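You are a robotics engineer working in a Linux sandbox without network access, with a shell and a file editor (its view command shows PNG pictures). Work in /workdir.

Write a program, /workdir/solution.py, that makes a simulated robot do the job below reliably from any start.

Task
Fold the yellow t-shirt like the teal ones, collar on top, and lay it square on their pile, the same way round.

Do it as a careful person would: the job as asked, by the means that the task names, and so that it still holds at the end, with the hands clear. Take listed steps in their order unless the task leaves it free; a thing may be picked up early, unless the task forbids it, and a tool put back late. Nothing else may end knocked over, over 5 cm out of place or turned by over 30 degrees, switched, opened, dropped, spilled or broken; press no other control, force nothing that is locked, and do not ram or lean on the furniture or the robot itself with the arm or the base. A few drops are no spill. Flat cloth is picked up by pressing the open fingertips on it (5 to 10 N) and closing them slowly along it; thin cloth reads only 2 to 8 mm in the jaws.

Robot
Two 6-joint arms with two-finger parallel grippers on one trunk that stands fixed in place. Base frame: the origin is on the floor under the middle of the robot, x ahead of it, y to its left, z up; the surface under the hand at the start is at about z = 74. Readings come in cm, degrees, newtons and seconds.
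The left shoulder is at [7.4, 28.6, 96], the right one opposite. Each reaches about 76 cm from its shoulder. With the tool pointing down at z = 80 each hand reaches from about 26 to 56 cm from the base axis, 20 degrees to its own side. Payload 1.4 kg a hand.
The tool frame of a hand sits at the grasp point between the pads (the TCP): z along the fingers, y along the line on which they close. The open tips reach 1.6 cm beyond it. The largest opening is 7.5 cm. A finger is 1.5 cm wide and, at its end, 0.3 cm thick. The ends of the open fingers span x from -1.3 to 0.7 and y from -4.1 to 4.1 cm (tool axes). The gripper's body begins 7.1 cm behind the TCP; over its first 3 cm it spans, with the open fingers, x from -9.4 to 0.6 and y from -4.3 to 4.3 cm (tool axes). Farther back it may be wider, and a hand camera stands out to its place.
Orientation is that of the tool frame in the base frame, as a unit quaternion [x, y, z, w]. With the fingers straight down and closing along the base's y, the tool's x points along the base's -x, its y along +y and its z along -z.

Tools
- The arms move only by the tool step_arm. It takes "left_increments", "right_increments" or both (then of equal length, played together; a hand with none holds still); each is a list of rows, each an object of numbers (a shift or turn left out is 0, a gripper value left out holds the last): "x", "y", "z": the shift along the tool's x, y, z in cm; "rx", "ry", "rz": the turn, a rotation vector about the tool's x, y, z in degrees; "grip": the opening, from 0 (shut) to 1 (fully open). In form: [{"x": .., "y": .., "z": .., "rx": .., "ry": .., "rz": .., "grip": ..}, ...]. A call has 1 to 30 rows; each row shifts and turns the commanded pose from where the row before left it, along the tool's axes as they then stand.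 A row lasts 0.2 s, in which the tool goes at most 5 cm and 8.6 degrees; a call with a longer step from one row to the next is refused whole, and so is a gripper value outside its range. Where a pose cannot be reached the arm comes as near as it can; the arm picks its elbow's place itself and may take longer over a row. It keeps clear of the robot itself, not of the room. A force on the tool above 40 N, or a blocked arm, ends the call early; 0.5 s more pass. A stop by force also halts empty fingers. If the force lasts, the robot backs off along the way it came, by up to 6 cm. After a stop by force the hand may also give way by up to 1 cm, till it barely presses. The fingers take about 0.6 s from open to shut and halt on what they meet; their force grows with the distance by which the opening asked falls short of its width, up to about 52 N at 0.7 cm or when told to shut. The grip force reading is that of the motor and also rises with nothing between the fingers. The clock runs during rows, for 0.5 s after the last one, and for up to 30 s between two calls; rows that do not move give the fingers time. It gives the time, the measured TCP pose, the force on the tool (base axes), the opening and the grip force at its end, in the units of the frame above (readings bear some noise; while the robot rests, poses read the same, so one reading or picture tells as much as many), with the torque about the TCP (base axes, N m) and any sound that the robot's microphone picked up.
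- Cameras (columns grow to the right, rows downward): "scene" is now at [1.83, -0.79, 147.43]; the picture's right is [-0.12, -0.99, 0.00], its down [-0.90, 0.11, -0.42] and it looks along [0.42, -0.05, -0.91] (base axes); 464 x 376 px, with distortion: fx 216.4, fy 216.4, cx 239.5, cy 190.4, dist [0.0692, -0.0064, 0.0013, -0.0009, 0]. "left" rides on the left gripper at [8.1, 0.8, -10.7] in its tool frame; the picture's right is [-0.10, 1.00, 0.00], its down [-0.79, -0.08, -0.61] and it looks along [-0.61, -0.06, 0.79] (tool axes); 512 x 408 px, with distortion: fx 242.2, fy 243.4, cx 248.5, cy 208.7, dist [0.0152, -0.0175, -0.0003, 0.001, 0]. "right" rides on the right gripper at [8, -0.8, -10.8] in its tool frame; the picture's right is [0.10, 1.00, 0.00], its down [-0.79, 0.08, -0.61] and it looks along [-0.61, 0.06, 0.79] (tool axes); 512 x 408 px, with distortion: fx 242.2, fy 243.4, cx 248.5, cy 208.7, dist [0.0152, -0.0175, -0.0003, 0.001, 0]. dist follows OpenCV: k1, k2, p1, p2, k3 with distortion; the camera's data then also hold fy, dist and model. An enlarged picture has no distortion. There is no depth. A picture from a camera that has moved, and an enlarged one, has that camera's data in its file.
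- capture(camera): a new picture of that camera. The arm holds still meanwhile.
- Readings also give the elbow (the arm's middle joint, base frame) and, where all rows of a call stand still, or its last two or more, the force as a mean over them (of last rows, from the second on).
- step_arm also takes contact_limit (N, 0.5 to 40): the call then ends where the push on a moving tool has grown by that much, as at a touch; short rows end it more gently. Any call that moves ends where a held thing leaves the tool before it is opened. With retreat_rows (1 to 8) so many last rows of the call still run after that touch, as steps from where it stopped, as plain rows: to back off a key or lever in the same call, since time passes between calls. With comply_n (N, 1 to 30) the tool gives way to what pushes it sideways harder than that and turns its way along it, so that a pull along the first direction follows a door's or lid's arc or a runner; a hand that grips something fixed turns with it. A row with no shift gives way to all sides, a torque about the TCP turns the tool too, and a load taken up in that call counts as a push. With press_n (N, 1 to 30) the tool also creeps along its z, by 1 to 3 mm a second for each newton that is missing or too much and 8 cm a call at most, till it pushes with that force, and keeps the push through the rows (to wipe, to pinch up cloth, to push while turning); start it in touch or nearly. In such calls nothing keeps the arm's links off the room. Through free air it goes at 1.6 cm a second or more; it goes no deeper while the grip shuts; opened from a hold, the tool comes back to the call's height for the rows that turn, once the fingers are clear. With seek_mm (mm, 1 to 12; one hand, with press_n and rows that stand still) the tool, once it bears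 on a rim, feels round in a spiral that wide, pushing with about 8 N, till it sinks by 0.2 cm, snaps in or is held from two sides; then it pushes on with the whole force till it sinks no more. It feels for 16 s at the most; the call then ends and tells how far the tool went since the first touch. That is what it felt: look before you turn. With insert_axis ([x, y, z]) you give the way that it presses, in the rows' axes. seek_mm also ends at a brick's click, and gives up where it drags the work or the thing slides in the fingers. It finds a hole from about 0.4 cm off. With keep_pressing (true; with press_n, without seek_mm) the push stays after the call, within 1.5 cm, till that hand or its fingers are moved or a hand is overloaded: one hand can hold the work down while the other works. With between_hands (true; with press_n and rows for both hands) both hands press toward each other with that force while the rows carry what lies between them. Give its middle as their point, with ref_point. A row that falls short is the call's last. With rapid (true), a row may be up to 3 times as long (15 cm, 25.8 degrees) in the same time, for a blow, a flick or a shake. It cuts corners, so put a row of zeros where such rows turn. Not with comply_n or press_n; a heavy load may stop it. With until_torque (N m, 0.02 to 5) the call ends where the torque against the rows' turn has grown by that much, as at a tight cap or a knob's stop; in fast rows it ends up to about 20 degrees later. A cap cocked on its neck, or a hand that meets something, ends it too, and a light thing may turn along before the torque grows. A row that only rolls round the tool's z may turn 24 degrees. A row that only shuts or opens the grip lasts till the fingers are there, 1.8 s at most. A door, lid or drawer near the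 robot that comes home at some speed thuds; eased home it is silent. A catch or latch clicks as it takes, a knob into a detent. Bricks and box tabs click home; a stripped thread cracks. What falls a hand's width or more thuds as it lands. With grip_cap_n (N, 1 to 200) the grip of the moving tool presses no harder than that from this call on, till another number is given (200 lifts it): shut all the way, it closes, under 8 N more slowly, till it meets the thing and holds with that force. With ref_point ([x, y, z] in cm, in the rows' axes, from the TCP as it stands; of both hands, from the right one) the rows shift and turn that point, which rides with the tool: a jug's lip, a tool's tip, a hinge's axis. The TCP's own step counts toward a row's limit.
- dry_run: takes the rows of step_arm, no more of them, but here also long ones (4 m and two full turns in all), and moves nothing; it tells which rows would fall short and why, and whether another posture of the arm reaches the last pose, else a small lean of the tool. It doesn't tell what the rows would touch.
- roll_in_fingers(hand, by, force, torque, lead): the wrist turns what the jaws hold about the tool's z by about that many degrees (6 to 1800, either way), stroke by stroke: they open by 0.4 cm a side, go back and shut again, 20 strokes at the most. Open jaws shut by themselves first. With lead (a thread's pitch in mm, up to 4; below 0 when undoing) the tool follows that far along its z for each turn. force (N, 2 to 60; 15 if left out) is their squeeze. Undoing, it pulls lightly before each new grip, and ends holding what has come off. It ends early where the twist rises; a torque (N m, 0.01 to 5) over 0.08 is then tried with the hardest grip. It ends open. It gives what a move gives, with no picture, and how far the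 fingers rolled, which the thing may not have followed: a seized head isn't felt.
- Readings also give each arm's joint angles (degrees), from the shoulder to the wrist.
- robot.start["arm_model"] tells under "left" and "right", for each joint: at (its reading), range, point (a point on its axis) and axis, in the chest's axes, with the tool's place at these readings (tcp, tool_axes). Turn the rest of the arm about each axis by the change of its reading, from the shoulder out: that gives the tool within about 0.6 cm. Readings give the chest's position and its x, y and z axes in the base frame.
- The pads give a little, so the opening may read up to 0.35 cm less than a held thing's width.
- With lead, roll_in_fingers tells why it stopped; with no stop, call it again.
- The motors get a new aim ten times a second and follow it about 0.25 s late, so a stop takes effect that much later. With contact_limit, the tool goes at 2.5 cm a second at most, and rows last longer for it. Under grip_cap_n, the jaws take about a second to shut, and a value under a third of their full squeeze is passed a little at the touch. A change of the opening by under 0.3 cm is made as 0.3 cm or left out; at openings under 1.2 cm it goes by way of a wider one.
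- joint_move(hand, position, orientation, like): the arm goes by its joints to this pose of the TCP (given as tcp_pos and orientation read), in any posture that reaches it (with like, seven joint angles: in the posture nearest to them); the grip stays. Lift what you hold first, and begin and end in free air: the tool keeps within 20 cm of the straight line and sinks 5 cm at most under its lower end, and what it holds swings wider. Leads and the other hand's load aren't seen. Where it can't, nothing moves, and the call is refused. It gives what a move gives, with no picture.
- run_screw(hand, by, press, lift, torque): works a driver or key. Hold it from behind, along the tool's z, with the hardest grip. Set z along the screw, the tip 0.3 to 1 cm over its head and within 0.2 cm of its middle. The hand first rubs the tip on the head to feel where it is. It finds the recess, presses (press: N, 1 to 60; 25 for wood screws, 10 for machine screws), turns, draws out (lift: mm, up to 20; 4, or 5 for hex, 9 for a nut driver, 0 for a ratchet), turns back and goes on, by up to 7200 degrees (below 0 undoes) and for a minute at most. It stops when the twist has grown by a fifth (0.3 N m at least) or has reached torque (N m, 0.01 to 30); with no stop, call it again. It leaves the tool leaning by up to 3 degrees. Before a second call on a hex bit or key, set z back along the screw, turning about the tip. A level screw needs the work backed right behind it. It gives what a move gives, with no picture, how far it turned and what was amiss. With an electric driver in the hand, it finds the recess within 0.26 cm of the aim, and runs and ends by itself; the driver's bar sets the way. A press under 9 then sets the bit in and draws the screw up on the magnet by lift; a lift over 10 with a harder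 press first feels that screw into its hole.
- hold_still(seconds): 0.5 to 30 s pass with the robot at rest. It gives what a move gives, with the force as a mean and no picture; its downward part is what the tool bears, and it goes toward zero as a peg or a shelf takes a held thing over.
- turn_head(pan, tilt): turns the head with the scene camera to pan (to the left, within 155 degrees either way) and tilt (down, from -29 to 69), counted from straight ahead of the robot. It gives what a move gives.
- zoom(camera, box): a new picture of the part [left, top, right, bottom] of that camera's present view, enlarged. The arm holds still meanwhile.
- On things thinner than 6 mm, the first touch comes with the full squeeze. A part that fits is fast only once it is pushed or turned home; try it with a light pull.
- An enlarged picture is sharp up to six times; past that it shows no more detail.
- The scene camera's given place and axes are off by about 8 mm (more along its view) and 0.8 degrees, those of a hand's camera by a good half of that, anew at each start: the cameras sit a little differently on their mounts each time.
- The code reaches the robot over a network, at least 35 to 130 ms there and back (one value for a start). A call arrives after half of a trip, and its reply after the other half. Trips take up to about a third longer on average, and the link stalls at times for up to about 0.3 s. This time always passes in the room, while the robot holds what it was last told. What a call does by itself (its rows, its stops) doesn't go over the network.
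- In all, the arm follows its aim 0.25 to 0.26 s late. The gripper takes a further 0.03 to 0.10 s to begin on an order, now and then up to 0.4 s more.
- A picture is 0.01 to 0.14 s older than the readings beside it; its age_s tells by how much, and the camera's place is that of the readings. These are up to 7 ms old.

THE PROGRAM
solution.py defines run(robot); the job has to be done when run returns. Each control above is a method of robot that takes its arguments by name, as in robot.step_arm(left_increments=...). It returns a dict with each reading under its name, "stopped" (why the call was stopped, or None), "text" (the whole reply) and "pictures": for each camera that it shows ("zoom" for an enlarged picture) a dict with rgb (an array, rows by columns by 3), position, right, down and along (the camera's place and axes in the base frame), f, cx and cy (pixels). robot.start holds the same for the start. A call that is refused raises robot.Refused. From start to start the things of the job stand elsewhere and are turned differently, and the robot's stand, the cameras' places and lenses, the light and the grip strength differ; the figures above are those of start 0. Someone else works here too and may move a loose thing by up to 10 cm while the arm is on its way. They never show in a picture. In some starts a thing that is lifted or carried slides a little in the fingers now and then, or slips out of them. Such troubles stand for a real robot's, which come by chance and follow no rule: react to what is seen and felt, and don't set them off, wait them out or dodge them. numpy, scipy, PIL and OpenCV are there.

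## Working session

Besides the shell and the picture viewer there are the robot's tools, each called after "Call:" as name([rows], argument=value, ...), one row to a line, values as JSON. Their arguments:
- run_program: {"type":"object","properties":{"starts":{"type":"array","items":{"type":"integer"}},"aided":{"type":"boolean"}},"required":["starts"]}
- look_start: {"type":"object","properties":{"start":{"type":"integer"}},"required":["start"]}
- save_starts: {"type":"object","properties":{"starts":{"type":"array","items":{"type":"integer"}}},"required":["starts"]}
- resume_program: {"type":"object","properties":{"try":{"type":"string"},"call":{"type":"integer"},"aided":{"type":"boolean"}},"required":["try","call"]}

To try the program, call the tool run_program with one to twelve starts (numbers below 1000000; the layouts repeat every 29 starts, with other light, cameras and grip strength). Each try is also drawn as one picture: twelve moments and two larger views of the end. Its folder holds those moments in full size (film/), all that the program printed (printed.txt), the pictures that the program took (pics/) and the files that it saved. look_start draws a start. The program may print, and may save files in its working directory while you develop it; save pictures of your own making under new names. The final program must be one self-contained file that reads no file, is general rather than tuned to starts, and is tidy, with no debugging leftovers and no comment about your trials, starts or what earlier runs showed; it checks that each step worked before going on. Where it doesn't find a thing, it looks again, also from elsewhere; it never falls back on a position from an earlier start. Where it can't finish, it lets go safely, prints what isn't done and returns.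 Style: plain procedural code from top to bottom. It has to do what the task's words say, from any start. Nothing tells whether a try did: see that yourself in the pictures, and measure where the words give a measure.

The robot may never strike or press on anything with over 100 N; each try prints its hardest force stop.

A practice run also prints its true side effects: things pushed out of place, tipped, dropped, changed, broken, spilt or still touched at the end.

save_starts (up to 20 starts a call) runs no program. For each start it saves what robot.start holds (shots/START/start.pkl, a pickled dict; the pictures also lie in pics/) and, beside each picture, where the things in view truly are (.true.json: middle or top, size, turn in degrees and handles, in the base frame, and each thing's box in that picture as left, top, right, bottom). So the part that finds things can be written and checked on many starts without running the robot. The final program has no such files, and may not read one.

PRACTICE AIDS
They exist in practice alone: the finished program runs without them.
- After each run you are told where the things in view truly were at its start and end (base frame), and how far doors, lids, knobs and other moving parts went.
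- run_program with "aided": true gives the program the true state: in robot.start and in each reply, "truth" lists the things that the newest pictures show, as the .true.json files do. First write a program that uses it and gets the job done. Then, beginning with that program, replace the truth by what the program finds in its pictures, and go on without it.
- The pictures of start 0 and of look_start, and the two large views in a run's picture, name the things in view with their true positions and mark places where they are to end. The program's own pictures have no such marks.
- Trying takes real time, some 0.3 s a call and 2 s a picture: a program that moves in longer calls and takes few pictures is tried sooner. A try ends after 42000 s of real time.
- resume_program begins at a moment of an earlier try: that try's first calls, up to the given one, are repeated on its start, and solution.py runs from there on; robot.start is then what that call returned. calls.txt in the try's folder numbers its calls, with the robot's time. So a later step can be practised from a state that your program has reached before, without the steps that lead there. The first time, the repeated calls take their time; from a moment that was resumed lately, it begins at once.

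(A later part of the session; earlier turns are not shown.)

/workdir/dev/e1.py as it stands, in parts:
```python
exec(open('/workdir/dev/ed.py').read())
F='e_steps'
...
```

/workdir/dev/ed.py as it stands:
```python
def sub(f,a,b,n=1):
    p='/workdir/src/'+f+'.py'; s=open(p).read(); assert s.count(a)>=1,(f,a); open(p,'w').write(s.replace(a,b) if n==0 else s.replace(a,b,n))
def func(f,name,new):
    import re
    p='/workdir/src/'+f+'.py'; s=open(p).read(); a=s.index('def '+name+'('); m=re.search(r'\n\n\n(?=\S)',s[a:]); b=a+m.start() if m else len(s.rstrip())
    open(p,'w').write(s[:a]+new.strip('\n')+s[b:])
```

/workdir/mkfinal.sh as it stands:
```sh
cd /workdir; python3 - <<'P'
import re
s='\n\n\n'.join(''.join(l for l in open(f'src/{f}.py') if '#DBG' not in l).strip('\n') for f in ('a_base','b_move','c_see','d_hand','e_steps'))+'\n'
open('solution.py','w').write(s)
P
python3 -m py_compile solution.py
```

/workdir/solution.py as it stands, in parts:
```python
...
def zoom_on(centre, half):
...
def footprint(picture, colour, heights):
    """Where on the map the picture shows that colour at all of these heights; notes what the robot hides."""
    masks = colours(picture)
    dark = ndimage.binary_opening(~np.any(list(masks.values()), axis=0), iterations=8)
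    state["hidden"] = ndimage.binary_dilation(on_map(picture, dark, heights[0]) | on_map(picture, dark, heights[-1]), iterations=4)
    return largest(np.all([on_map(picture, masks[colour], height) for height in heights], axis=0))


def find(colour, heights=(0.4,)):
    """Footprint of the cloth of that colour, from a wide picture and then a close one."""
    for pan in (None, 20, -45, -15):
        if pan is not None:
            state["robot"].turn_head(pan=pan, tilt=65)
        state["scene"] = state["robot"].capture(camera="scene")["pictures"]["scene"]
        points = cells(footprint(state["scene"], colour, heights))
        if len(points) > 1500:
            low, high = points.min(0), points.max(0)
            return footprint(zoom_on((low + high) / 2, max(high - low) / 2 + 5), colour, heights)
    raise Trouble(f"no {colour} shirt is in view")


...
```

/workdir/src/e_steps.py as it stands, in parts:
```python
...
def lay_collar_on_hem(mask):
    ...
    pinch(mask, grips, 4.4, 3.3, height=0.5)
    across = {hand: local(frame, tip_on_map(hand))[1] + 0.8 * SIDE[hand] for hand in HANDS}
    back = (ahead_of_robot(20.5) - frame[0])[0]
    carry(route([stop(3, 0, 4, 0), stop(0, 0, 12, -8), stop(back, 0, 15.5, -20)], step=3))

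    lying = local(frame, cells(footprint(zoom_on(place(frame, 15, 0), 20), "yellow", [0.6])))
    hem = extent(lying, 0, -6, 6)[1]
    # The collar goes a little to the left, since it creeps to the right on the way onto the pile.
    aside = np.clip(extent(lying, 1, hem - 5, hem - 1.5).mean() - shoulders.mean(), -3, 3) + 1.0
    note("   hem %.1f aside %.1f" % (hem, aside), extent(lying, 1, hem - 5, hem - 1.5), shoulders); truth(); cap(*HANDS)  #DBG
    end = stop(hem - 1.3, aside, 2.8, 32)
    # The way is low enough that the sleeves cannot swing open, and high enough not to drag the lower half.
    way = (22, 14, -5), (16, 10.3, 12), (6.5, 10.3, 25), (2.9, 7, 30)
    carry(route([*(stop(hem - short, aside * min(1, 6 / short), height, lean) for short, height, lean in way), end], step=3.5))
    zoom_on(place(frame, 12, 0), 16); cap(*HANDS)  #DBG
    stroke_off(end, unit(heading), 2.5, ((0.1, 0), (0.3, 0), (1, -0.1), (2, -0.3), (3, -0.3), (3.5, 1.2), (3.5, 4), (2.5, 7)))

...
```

View /workdir/pics/a.png

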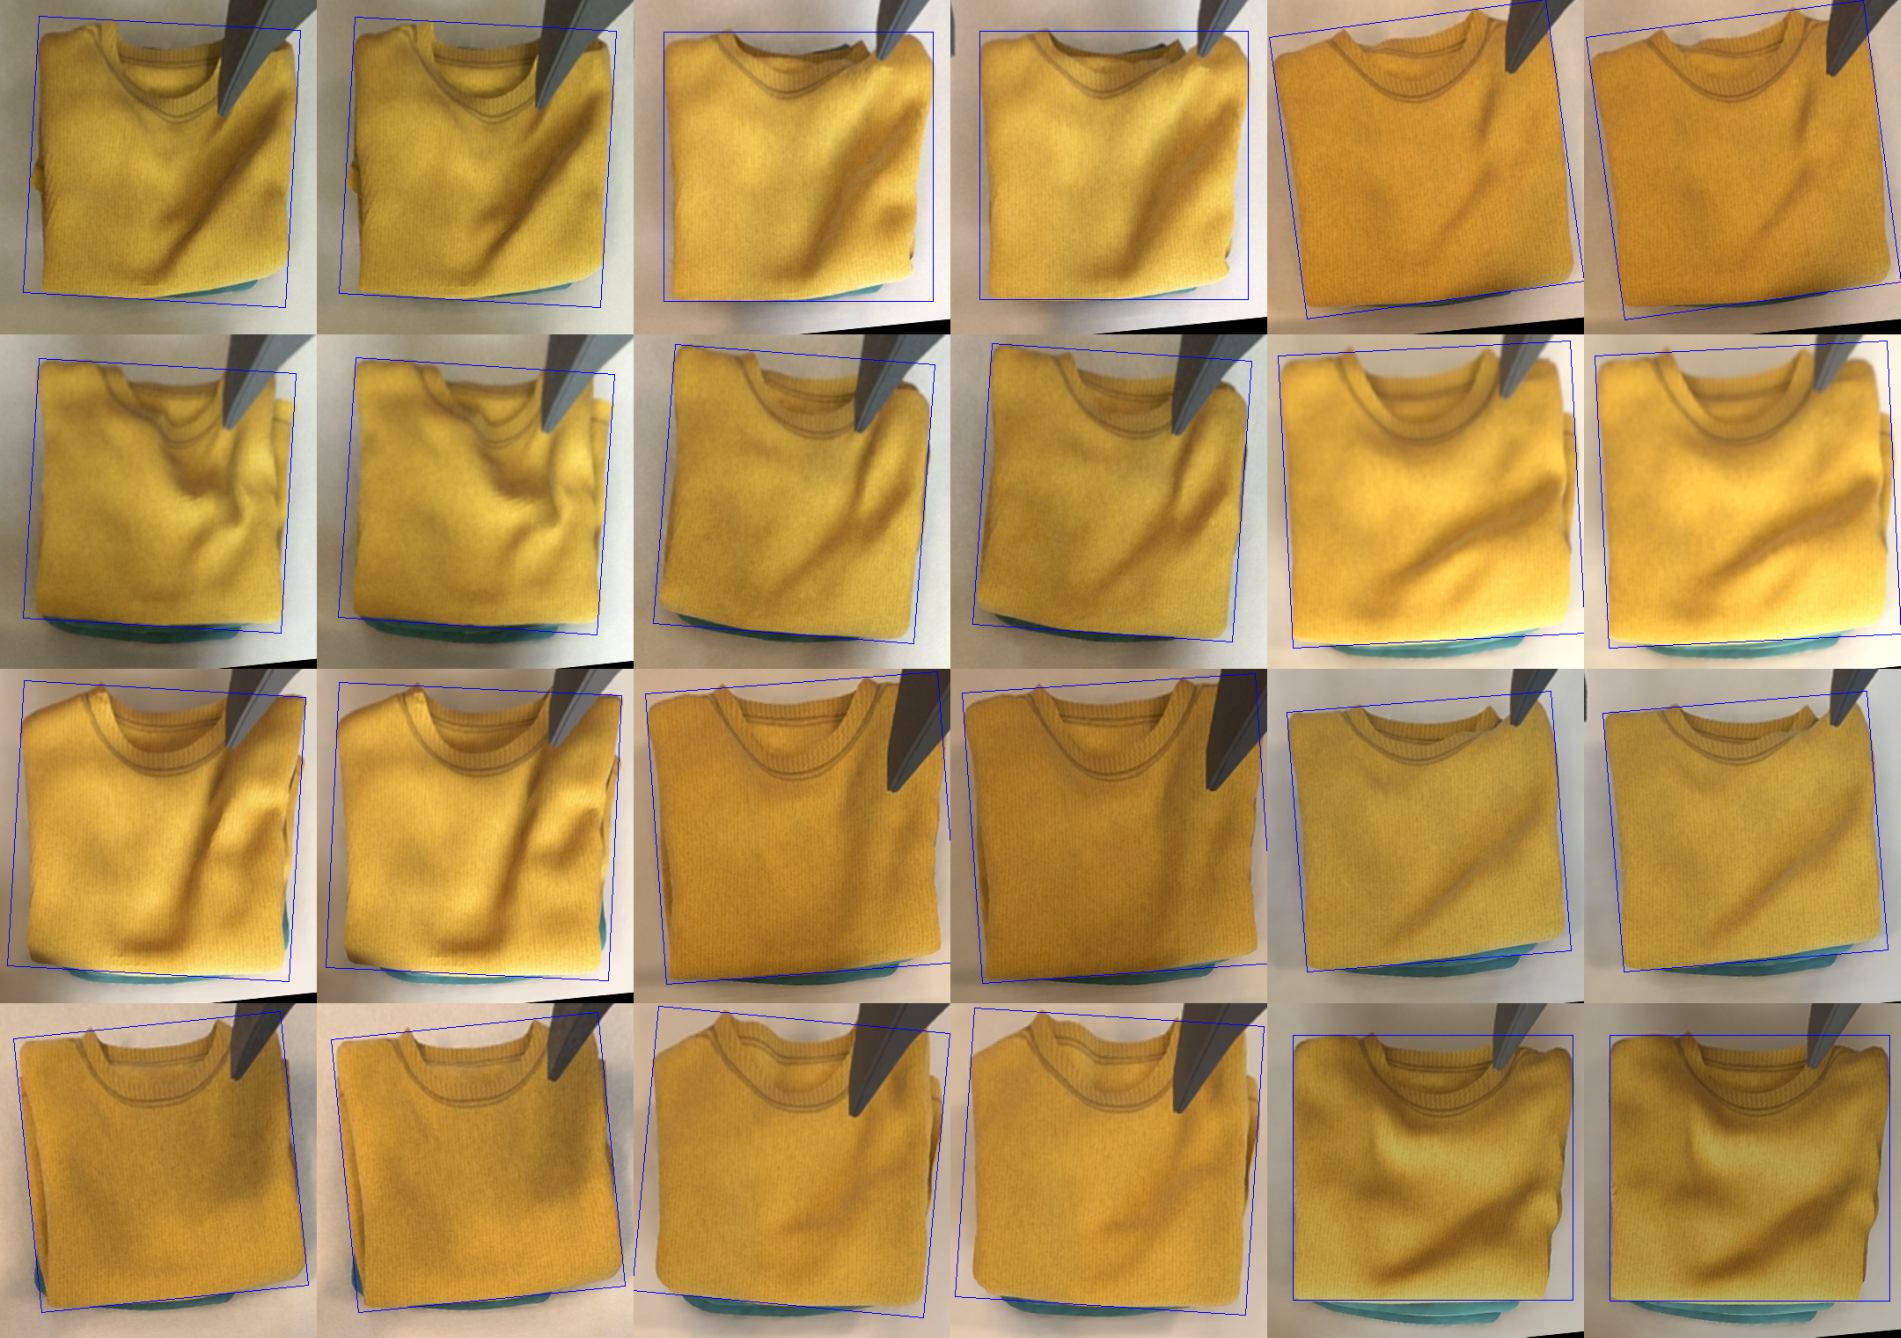

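```bash
cd /workdir && cp src/e_steps.py old/e_steps_v12.py && cat > /tmp/t.py <<'EOF'
exec(open('/workdir/dev/ed.py').read())
sub('e_steps','shoulders.mean(), -3, 3) + 1.0','shoulders.mean(), -3, 3) + 0.8')
sub('c_see','''            return footprint(zoom_on((low + high) / 2, max(high - low) / 2 + 5), colour, heights)
''','''            mask = footprint(zoom_on((low + high) / 2, max(high - low) / 2 + 5), colour, heights)
            if mask.sum() > 1500:
                return mask
''')
EOF
python3 /tmp/t.py; sh mkfinal.sh; python3 - <<'EOF'
import ast
src=open('/workdir/solution.py').read(); t=ast.parse(src)
loads={n.id for n in ast.walk(t) if isinstance(n,ast.Name) and isinstance(n.ctx,ast.Load)}
for f in t.body:
    if isinstance(f,ast.FunctionDef):
        if f.name not in loads: print('unused function',f.name)
        st={n.id for n in ast.walk(f) if isinstance(n,ast.Name) and isinstance(n.ctx,ast.Store)}|{a.arg for a in f.args.args}
        ld={n.id for n in ast.walk(f) if isinstance(n,ast.Name) and isinstance(n.ctx,ast.Load)}
        if st-ld-{'_'}: print(f.name,st-ld-{'_'})
    elif isinstance(f,ast.Assign):
        for n in ast.walk(f):
            if isinstance(n,ast.Name) and n.id not in loads: print('unused',n.id)
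print(max(map(len,src.split('\n'))))
EOF
grep -n "DBG\|truth\|open(\|pickle" solution.py; sed -n '/^# -* side folds/,$p' solution.py; timeout 300 python3 dev/mock.py 10 27 2>&1 | tail -3
```

```text
largest {'count'}
unused function run
149
# -------------------------------------------------------------- side folds


def square_up(mask, frame, corners):
    """Slide the shirt to the middle, hem toward the robot; tells whether it had to be moved."""
    def goal():
        return clear_of_pile((ahead_of_robot(44), 0.0), corners - [20, 0], 5.5, 4)

    centre = place(frame, 20, 0)
    shift = goal()[0] - centre
    if abs(shift[0]) + abs(frame[1]) / 3 < 3 and abs(shift[1]) < 2.5:
        return False
    u, spots = 20 + 8 * shift[0] / max(np.linalg.norm(shift), 3), {}
    for hand in HANDS:
        v, yaw = min(12 * SIDE[hand], corners[:, 1].max() - 2.5), frame[1] - 15 * SIDE[hand]
        spots[hand] = place(frame, u, v, 0.2), tool(yaw, 15, yaw)
    press_on(mask, spots, 3.0, 6)
    slide(HANDS, (centre, frame[1]), goal())
    return True


def take_sleeve_across(hand, mask, frame):
    """Take a cuff across the back, which folds that whole side over with it.

    The cuff rises toward the hem, which lifts the hem's corner, and then pulls that corner over."""
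    side, inside = SIDE[hand], local(frame, cells(mask)) * [1, SIDE[hand]]

    def pose(u, v, height, yaw, lean, toward):
        return place(frame, u, side * v, height), tool(frame[1] + side * yaw, lean, frame[1] + side * toward)

    other, own = extent(inside, 1, 26, 30)
    second = other > -11.5
    fold = HALF_WIDTH + second * 0.6 * (other + HALF_WIDTH)
    flare = second * np.clip(other - extent(inside, 1, 1, 5)[0] + 0.3, -1, 1)
    # If the cuff is already on its way in, the hand takes whichever edge stands out most.
    v, u, yaw = (22.5, 28, 32) if own > 21 else max((own, 27, 5), (extent(inside, 1, 10, 14)[1], 12, 5))
    point, axes = pose(u, v, 0.2, yaw, 6, yaw)
    inward = -side * axes[:, 1]
    edge = edge_near(mask, point, inward)
    pinch(mask, {hand: (edge, inward, axes)}, 3.2, 2.3)

    u, v = local(frame, edge + 2.3 * inward) * [1, side]
    bend = np.interp(v, [12, 19], [0.3, 2.2])
    goal = on_readings({hand: pose(u + 0.7 + 0.6 * flare, 2 * fold + bend - v, 2.7, 19, 32, -8)})
    (start, first), (end, last), path = state["aim"][hand], goal[hand], []
    for t in fractions(14):
        across, arch = 0.35 * t + 0.65 * (1 - np.cos(np.pi * t)) / 2, 0.41 * np.linalg.norm(end - start)
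        tip = start + (end - start) * [across, across, t**3] + arch * np.sin(np.pi * t) * UP
        tip += np.interp(t, [0, 0.15, 0.45, 0.78, 1], [0, -1.5, -2.2, 0.3, 0]) * unit(frame[1])
        path.append(within_reach(hand, tip, blend(first, last, t)))
    carry({hand: path})
    stroke_off(goal, unit(frame[1] - 90 * side), 2.3, ((0, 0), (0.3, 0), (1.1, -0.3), (2.2, -0.5), (3.2, -0.4), (3.8, 1), (3.8, 4), (3, 7)))


def fold_side(hand):
    mask = find("yellow")
    before, after = (outline(SPREAD, *[HALF_WIDTH] * (HANDS.index(hand) + done)) for done in (0, 1))
    frame, seen, excess = fit_outline(mask, after, (-15, 15))
    if seen > 0.45 and excess < 2.5:
        return True
    frame, seen, excess = fit_outline(mask, before, range(-90, 91, 45))
    if seen < 0.5 or excess > 4:
        raise Trouble("the shirt does not lie flat")
    frame = fit_outline(mask, outline(SPREAD), [frame[1]], frame[0])[0]
    if not square_up(mask, frame, before):
        take_sleeve_across(hand, mask, frame)
    park()
    return False


# --------------------------------------------------------------- cross fold


def turn_round(mask):
    """Turn the strip a quarter turn further toward collar first; tells whether it had to be moved."""
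    strip = outline(SPREAD, HALF_WIDTH, HALF_WIDTH)
    frame, seen, excess = fit_outline(mask, strip, state["heading"] + np.array([-40, 0, 40]))
    if seen < 0.4 or excess > 6:
        raise Trouble("the folded sides have come undone")
    centre, heading = place(frame, 19.5, 0), frame[1]
    first = heading > -58
    goal = clear_of_pile((ahead_of_robot(44), -90.0) if first else (ahead_of_robot(46), -180.0), [(0, 0)], 24, 7)
    if abs(heading + 180) < 12 and np.linalg.norm(goal[0] - centre) < 4:
        return False
    v, yaws = (5.7, (0, 90)) if first else (-5.7, (90, 180))
    lean = np.interp(crowding(), [0.5, 4], [15, 21])
    spots = {hand: (place((centre, heading), -7.5 * SIDE[hand], v * SIDE[hand], 0.2), tool(yaw, lean, yaw))
             for hand, yaw in zip(HANDS, max(heading, -180) + np.array(yaws))}
    press_on(mask, spots, 1.5, 5, height=0.5)
    state["heading"] = (heading + goal[1]) / 2
    slide(HANDS, (centre, heading), goal)
    return True


def lay_collar_on_hem(mask):
    """Take the strip by its shoulders, draw it toward the robot and lay the collar on the hem."""
    frame, _ = square_frame(mask)
    heading, inside, grips = frame[1], local(frame, cells(mask)), {}

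    def axes(hand, lean, apart):
        # The closer the fingertips, the further the wrists lean away from each other.
        yaw, apart = heading - 90 * SIDE[hand], apart - crowding()
        return leaning(lean, heading + 180) @ tool(yaw, np.interp(apart, [10, 14], [31, 20.5]), yaw)

    def stop(u, v, height, lean):
        apart = across["left"] - across["right"]
        return on_readings({hand: (place(frame, u, v + across[hand], height), axes(hand, lean, apart)) for hand in HANDS})

    shoulders = extent(inside, 1, 3, 6)
    span = max(np.ptp(shoulders) - 3.9, 12)
    for hand in HANDS:
        v = shoulders.mean() + span / 2 * SIDE[hand]
        u = extent(inside, 0, v, v + 0.8 * SIDE[hand])[0]
        grips[hand] = place(frame, u, v, 0.2), unit(heading), axes(hand, -7, span)
    pinch(mask, grips, 4.4, 3.3, height=0.5)
    across = {hand: local(frame, tip_on_map(hand))[1] + 0.8 * SIDE[hand] for hand in HANDS}
    back = (ahead_of_robot(20.5) - frame[0])[0]
    carry(route([stop(3, 0, 4, 0), stop(0, 0, 12, -8), stop(back, 0, 15.5, -20)], step=3))

    lying = local(frame, cells(footprint(zoom_on(place(frame, 15, 0), 20), "yellow", [0.6])))
    hem = extent(lying, 0, -6, 6)[1]
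    # The collar goes a little to the left, since it creeps to the right on the way onto the pile.
    aside = np.clip(extent(lying, 1, hem - 5, hem - 1.5).mean() - shoulders.mean(), -3, 3) + 0.8
    end = stop(hem - 1.3, aside, 2.8, 32)
    # The way is low enough that the sleeves cannot swing open, and high enough not to drag the lower half.
    way = (22, 14, -5), (16, 10.3, 12), (6.5, 10.3, 25), (2.9, 7, 30)
    carry(route([*(stop(hem - short, aside * min(1, 6 / short), height, lean) for short, height, lean in way), end], step=3.5))
    stroke_off(end, unit(heading), 2.5, ((0.1, 0), (0.3, 0), (1, -0.1), (2, -0.3), (3, -0.3), (3.5, 1.2), (3.5, 4), (2.5, 7)))


def fold_in_half():
    mask = find("yellow")
    if max(cv2.minAreaRect(cells(mask).astype("f4"))[1]) < FOLDED_LENGTH + 4:
        return True
    if not turn_round(mask):
        lay_collar_on_hem(mask)
    park()
    return False


# ------------------------------------------------------------ onto the pile

# Where the hand halts to look: how far to the left of the pile's middle and how high, the same
# for the shirt's trailing edge, and the twist of the hand for each degree that this edge is turned.
# Lower, the shirt would drag the top of the pile along; higher, its upper half would slump.
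HALTS = (12, 8.5, 23.3, 1.2, 1.3), (4.8, 12.2, 15.5, 2.0, 1.0), (-1.2, 13.3, 11.9, 4.2, 1.0)
PATS = (7, 6.5), (-2.5, -6.8), (4.5, -6.8)


def find_packet(floor):
    """Footprint and frame of the folded shirt, whose outline is learnt when it is first seen."""
    mask = find("yellow", (floor + 0.5, floor + (2.5 if floor else 1.5)))
    if "packet" not in state:
        frame, length = square_frame(mask)
        rim = cv2.convexHull(local(frame, cells(mask)).astype("f4"))[:, 0]
        state.update(packet=rim - [length / 2, 0], heading=frame[1])
    frame, seen, excess = fit_outline(mask, state["packet"], state["heading"] + np.array([-15, 15]))
    if seen < 0.4 or excess > 3.5:
        raise Trouble("the folded shirt has lost its shape")
    state["heading"] = frame[1]
    return mask, frame


def line_up(mask, frame, target):
    """Slide the folded shirt to the left of the pile, in line with it; tells whether it had to be moved."""
    u, v = local(target, frame[0])
    slack = 1 + 0.7 * state["slides"]
    if abs(u) < 1.3 * slack and 23 < v < 28 and abs(frame[1] - target[1]) < 6 * slack:
        return False
    goal = place(target, 0, 25), target[1]
    yaw = heading_of(goal[0] - SHOULDER["right"]) + frame[1] - goal[1]
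    lean = np.interp(frame[0][0], [24, 32, 44, 60], [-18, 0, 0, 25])
    press_on(mask, {"right": (place(frame, -0.3, 0, 0.9), tool(yaw, lean, yaw))}, FULL_OPENING, 4, height=1.0)
    state["heading"] = (frame[1] + goal[1]) / 2
    slide(["right"], frame, goal, 6 if state["slides"] else 3)
    state["slides"] += 1
    return True


def trailing_edge(target, height):
    """Where the middle of the drawn shirt's left edge lies in the pile's frame, and how it is turned."""
    points = local(target, cells(footprint(zoom_on(place(target, 0, 8), 22), "yellow", [height])))
    left = extent(points, 1, -12, 12)[1]
    near, far = extent(points, 0, left - 7, left)
    along = np.linspace(near + 2.5, far - 4, 10)
    slope, middle = np.polyfit(along, [extent(points, 1, u - 0.5, u + 0.5)[1] for u in along], 1)
    return far - max(far - near, FOLDED_LENGTH - 1) / 2, middle, np.degrees(np.arctan(slope))


def draw_onto_pile(mask, frame, floor):
    """Draw the folded shirt by the middle of its right edge up onto the pile; a twist of the hand steers it."""
    target, twist = state["target"], 0.0
    pitch = np.clip(2 * (target[0][0] - 35), -15, 20)
    along = np.interp(pitch, [-12, 20], [-0.5, 1.4])

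    def axes(heading, lean):
        return leaning(lean, heading + 90) @ tool(heading, pitch, heading)

    def stop(u, v, height, lean):
        tip = place(target, u, v, height) - state["offset"]["right"]
        poses = [(tip, axes(target[1] + twist, angle)) for angle in range(lean, -40, -1)]
        return {"right": next((pose for pose in poses if in_reach("right", pose)), poses[-1])}

    inward = unit(frame[1] + 90)
    edge = edge_near(mask, place(frame, 0.9 + 0.03 * pitch, -HALF_WIDTH, floor + 0.2), inward)
    pinch(mask, {"right": (edge, inward, axes(frame[1], 12))}, 4.6, 3.6, height=floor + 1)
    if not floor and was_moved(zoom_on(target[0], 22), "teal", state["pile"], 2.5):
        raise Trouble("the pile was moved")

    u, v = local(target, tip_on_map("right"))
    stops, lags, surplus, state["drawn"] = [stop(u, v - 2, floor + 3, 25)], [], 0.0, True
    for v, height, edge_v, edge_height, gain in [halt for halt in HALTS if halt[0] < v + 3] or HALTS[-1:]:
        carry(route([*stops, stop(along, v - 0.68 * surplus, height + 0.35 * surplus, 30)], step=2.3))
        ahead, left, skew = trailing_edge(target, edge_height)
        stops, twist = [], np.clip(twist - gain * (skew - 1), -30, 30)
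        along += 0.3 * np.clip(0.75 - ahead - 0.18 * skew, -2, 2)
        lags.append(np.clip(surplus + left - edge_v, -1.2, 2))
        surplus = np.mean(lags)

    # The shirt comes down taut, like a lid that is hinged on the pile's left edge.
    v = np.interp(pitch, [-15, -5, 15], [-6.4, -6.7, -6.9]) - surplus
    way = (3.3 + 0.3 * surplus, 12.9 + 0.3 * surplus, 23), (1.3, 10, 14), (0, PILE_HEIGHT + 2.3, 3)
    arc = [stop(along, v + short, height, lean) for short, height, lean in way]
    carry(route(arc, step=1.5))
    stroke_off(arc[-1], unit(target[1] + twist - 90), 4.6, ((0.8, 0), (1.8, 0), (2.3, 0.1), (2.8, 0.6), (3.2, 2), (3.2, 5)))


def pat_flat(frame):
    """Pat down the edges of the shirt on the pile, where the fingers have puffed them up."""
    stops, yaw = [], heading_of(frame[0] - SHOULDER["right"])
    for u, v in PATS:
        spot = place(frame, u, v, PILE_HEIGHT + 7)
        above = on_readings({"right": (spot, tool(yaw, np.interp(spot[0], [23, 32], [-24, 0]), yaw))})
        stops += [shifted(above, -depth * UP) for depth in (0, 3, 4.6, 4.6, 0)]
    play(route(stops, 1.5, step=3.2))


def lay_on_pile():
    if state["drawn"]:
        park(right=state["clear"])
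        mask, frame = find_packet(PILE_HEIGHT)
        (u, v), skew = local(state["target"], frame[0]), frame[1] - state["target"][1]
        if v < 2:
            if abs(u) > 2.5 or v < -3 or abs(skew) > 15:
                raise Trouble("the shirt does not lie square on the pile")
            if state["patted"]:
                return True
            state["patted"] = True
            pat_flat(state["target"])
            return False
        if v < 13:
            draw_onto_pile(mask, frame, PILE_HEIGHT)
            return False
    pile = find_pile()
    clear_of_stand = np.interp(pile[0][0], [27.5, 30], [0.5, 0])
    state.update(target=(place(pile, clear_of_stand, 0), pile[1]), drawn=False)
    park(right=CLEAR_SPOTS[0])
    mask, frame = find_packet(0)
    if not line_up(mask, frame, state["target"]):
        draw_onto_pile(mask, frame, 0)
    return False


# --------------------------------------------------------------------- job


def look_round():
    """Find the pile and the shirt, and set the map's scale by the span of the sleeves."""
    find_pile()
    park()
    mask = find("yellow")
    frame, seen, _ = fit_outline(mask, outline(SPREAD), range(-90, 91, 45))
    shortfall = SLEEVE_SPAN / np.ptp(extent(local(frame, cells(mask)), 1, 29, 31)) - 1
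    if seen > 0.6 and abs(shortfall) < 0.06:
        state["head_error"] = shortfall * (state["scene"]["position"][2] - TABLE)
    return True


def let_go():
    """Open the fingers and take the hands away."""
    for _ in range(3):
        state["reading"] = state["robot"].hold_still(seconds=0.5)
        state["aim"] = {hand: measured(hand) for hand in HANDS}
        try:
            play(route([shifted(aims(), 0.8 * UP)], 3.5, step=0.3))
            park()
            return
        except (Trouble, state["robot"].Refused) as trouble:
            print(f"While letting go: {trouble}")


# Each step looks first. It returns True if it sees its work done, and else does the next part of it.
STEPS = (
    ("finding the shirts", look_round),
    ("folding the left side", fold_side, "left"),
    ("folding the right side", fold_side, "right"),
    ("folding it in half", fold_in_half),
    ("laying it on the pile", lay_on_pile),
)


def complete(name, step, *arguments):
    """Repeat a step until it sees its work done; tells whether it got there."""
    troubles = 0
    for _ in range(10):
        try:
            if step(*arguments):
                return True
        except (Trouble, state["robot"].Refused) as trouble:
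            print(f"While {name}: {trouble}")
            let_go()
            troubles += 1
            if troubles == 5:
                break
    return False


def run(robot):
    state.update(robot=robot, heading=0.0, head_error=0.0, clear=CLEAR_SPOTS[0], slides=0, drawn=False, patted=False)
    state.update(mounts={hand: [] for hand in HANDS}, offset={hand: np.zeros(3) for hand in HANDS})
    state["reading"] = robot.turn_head(pan=-15, tilt=65)
    state["aim"] = {hand: measured(hand) for hand in HANDS}
    for number, step in enumerate(STEPS):
        if not complete(*step):
            print("Not done:", ", ".join(name for name, *_ in STEPS[number:]))
            return
10 stage 4 clock 129 cpu 6.1 [ 0.2 -2.7] 0.2 
27 stage 4 clock 121 cpu 5.6 [ 0.6 -3. ] 1.1 
```

```bash
cd /workdir && grep -n "count" src/c_see.py && cat mkfinal.sh && ls
```

```text
43:    labels, count = ndimage.label(ndimage.binary_opening(mask, iterations=2))
44:    return ndimage.binary_fill_holes(labels == 1 + np.argmax(np.bincount(labels.ravel(), minlength=2)[1:]))
217:    cloth = ndimage.binary_fill_holes((np.bincount(labels.ravel()) > 1500)[labels] & (labels > 0))
cd /workdir; python3 - <<'P'
import re
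s='\n\n\n'.join(''.join(l for l in open(f'src/{f}.py') if '#DBG' not in l).strip('\n') for f in ('a_base','b_move','c_see','d_hand','e_steps'))+'\n'
open('solution.py','w').write(s)
P
python3 -m py_compile solution.py
__pycache__
dev
mk.sh
mkfinal.sh
old
pics
runs
shots
solution.py
src
start0
summ.py
v.sh
x
```

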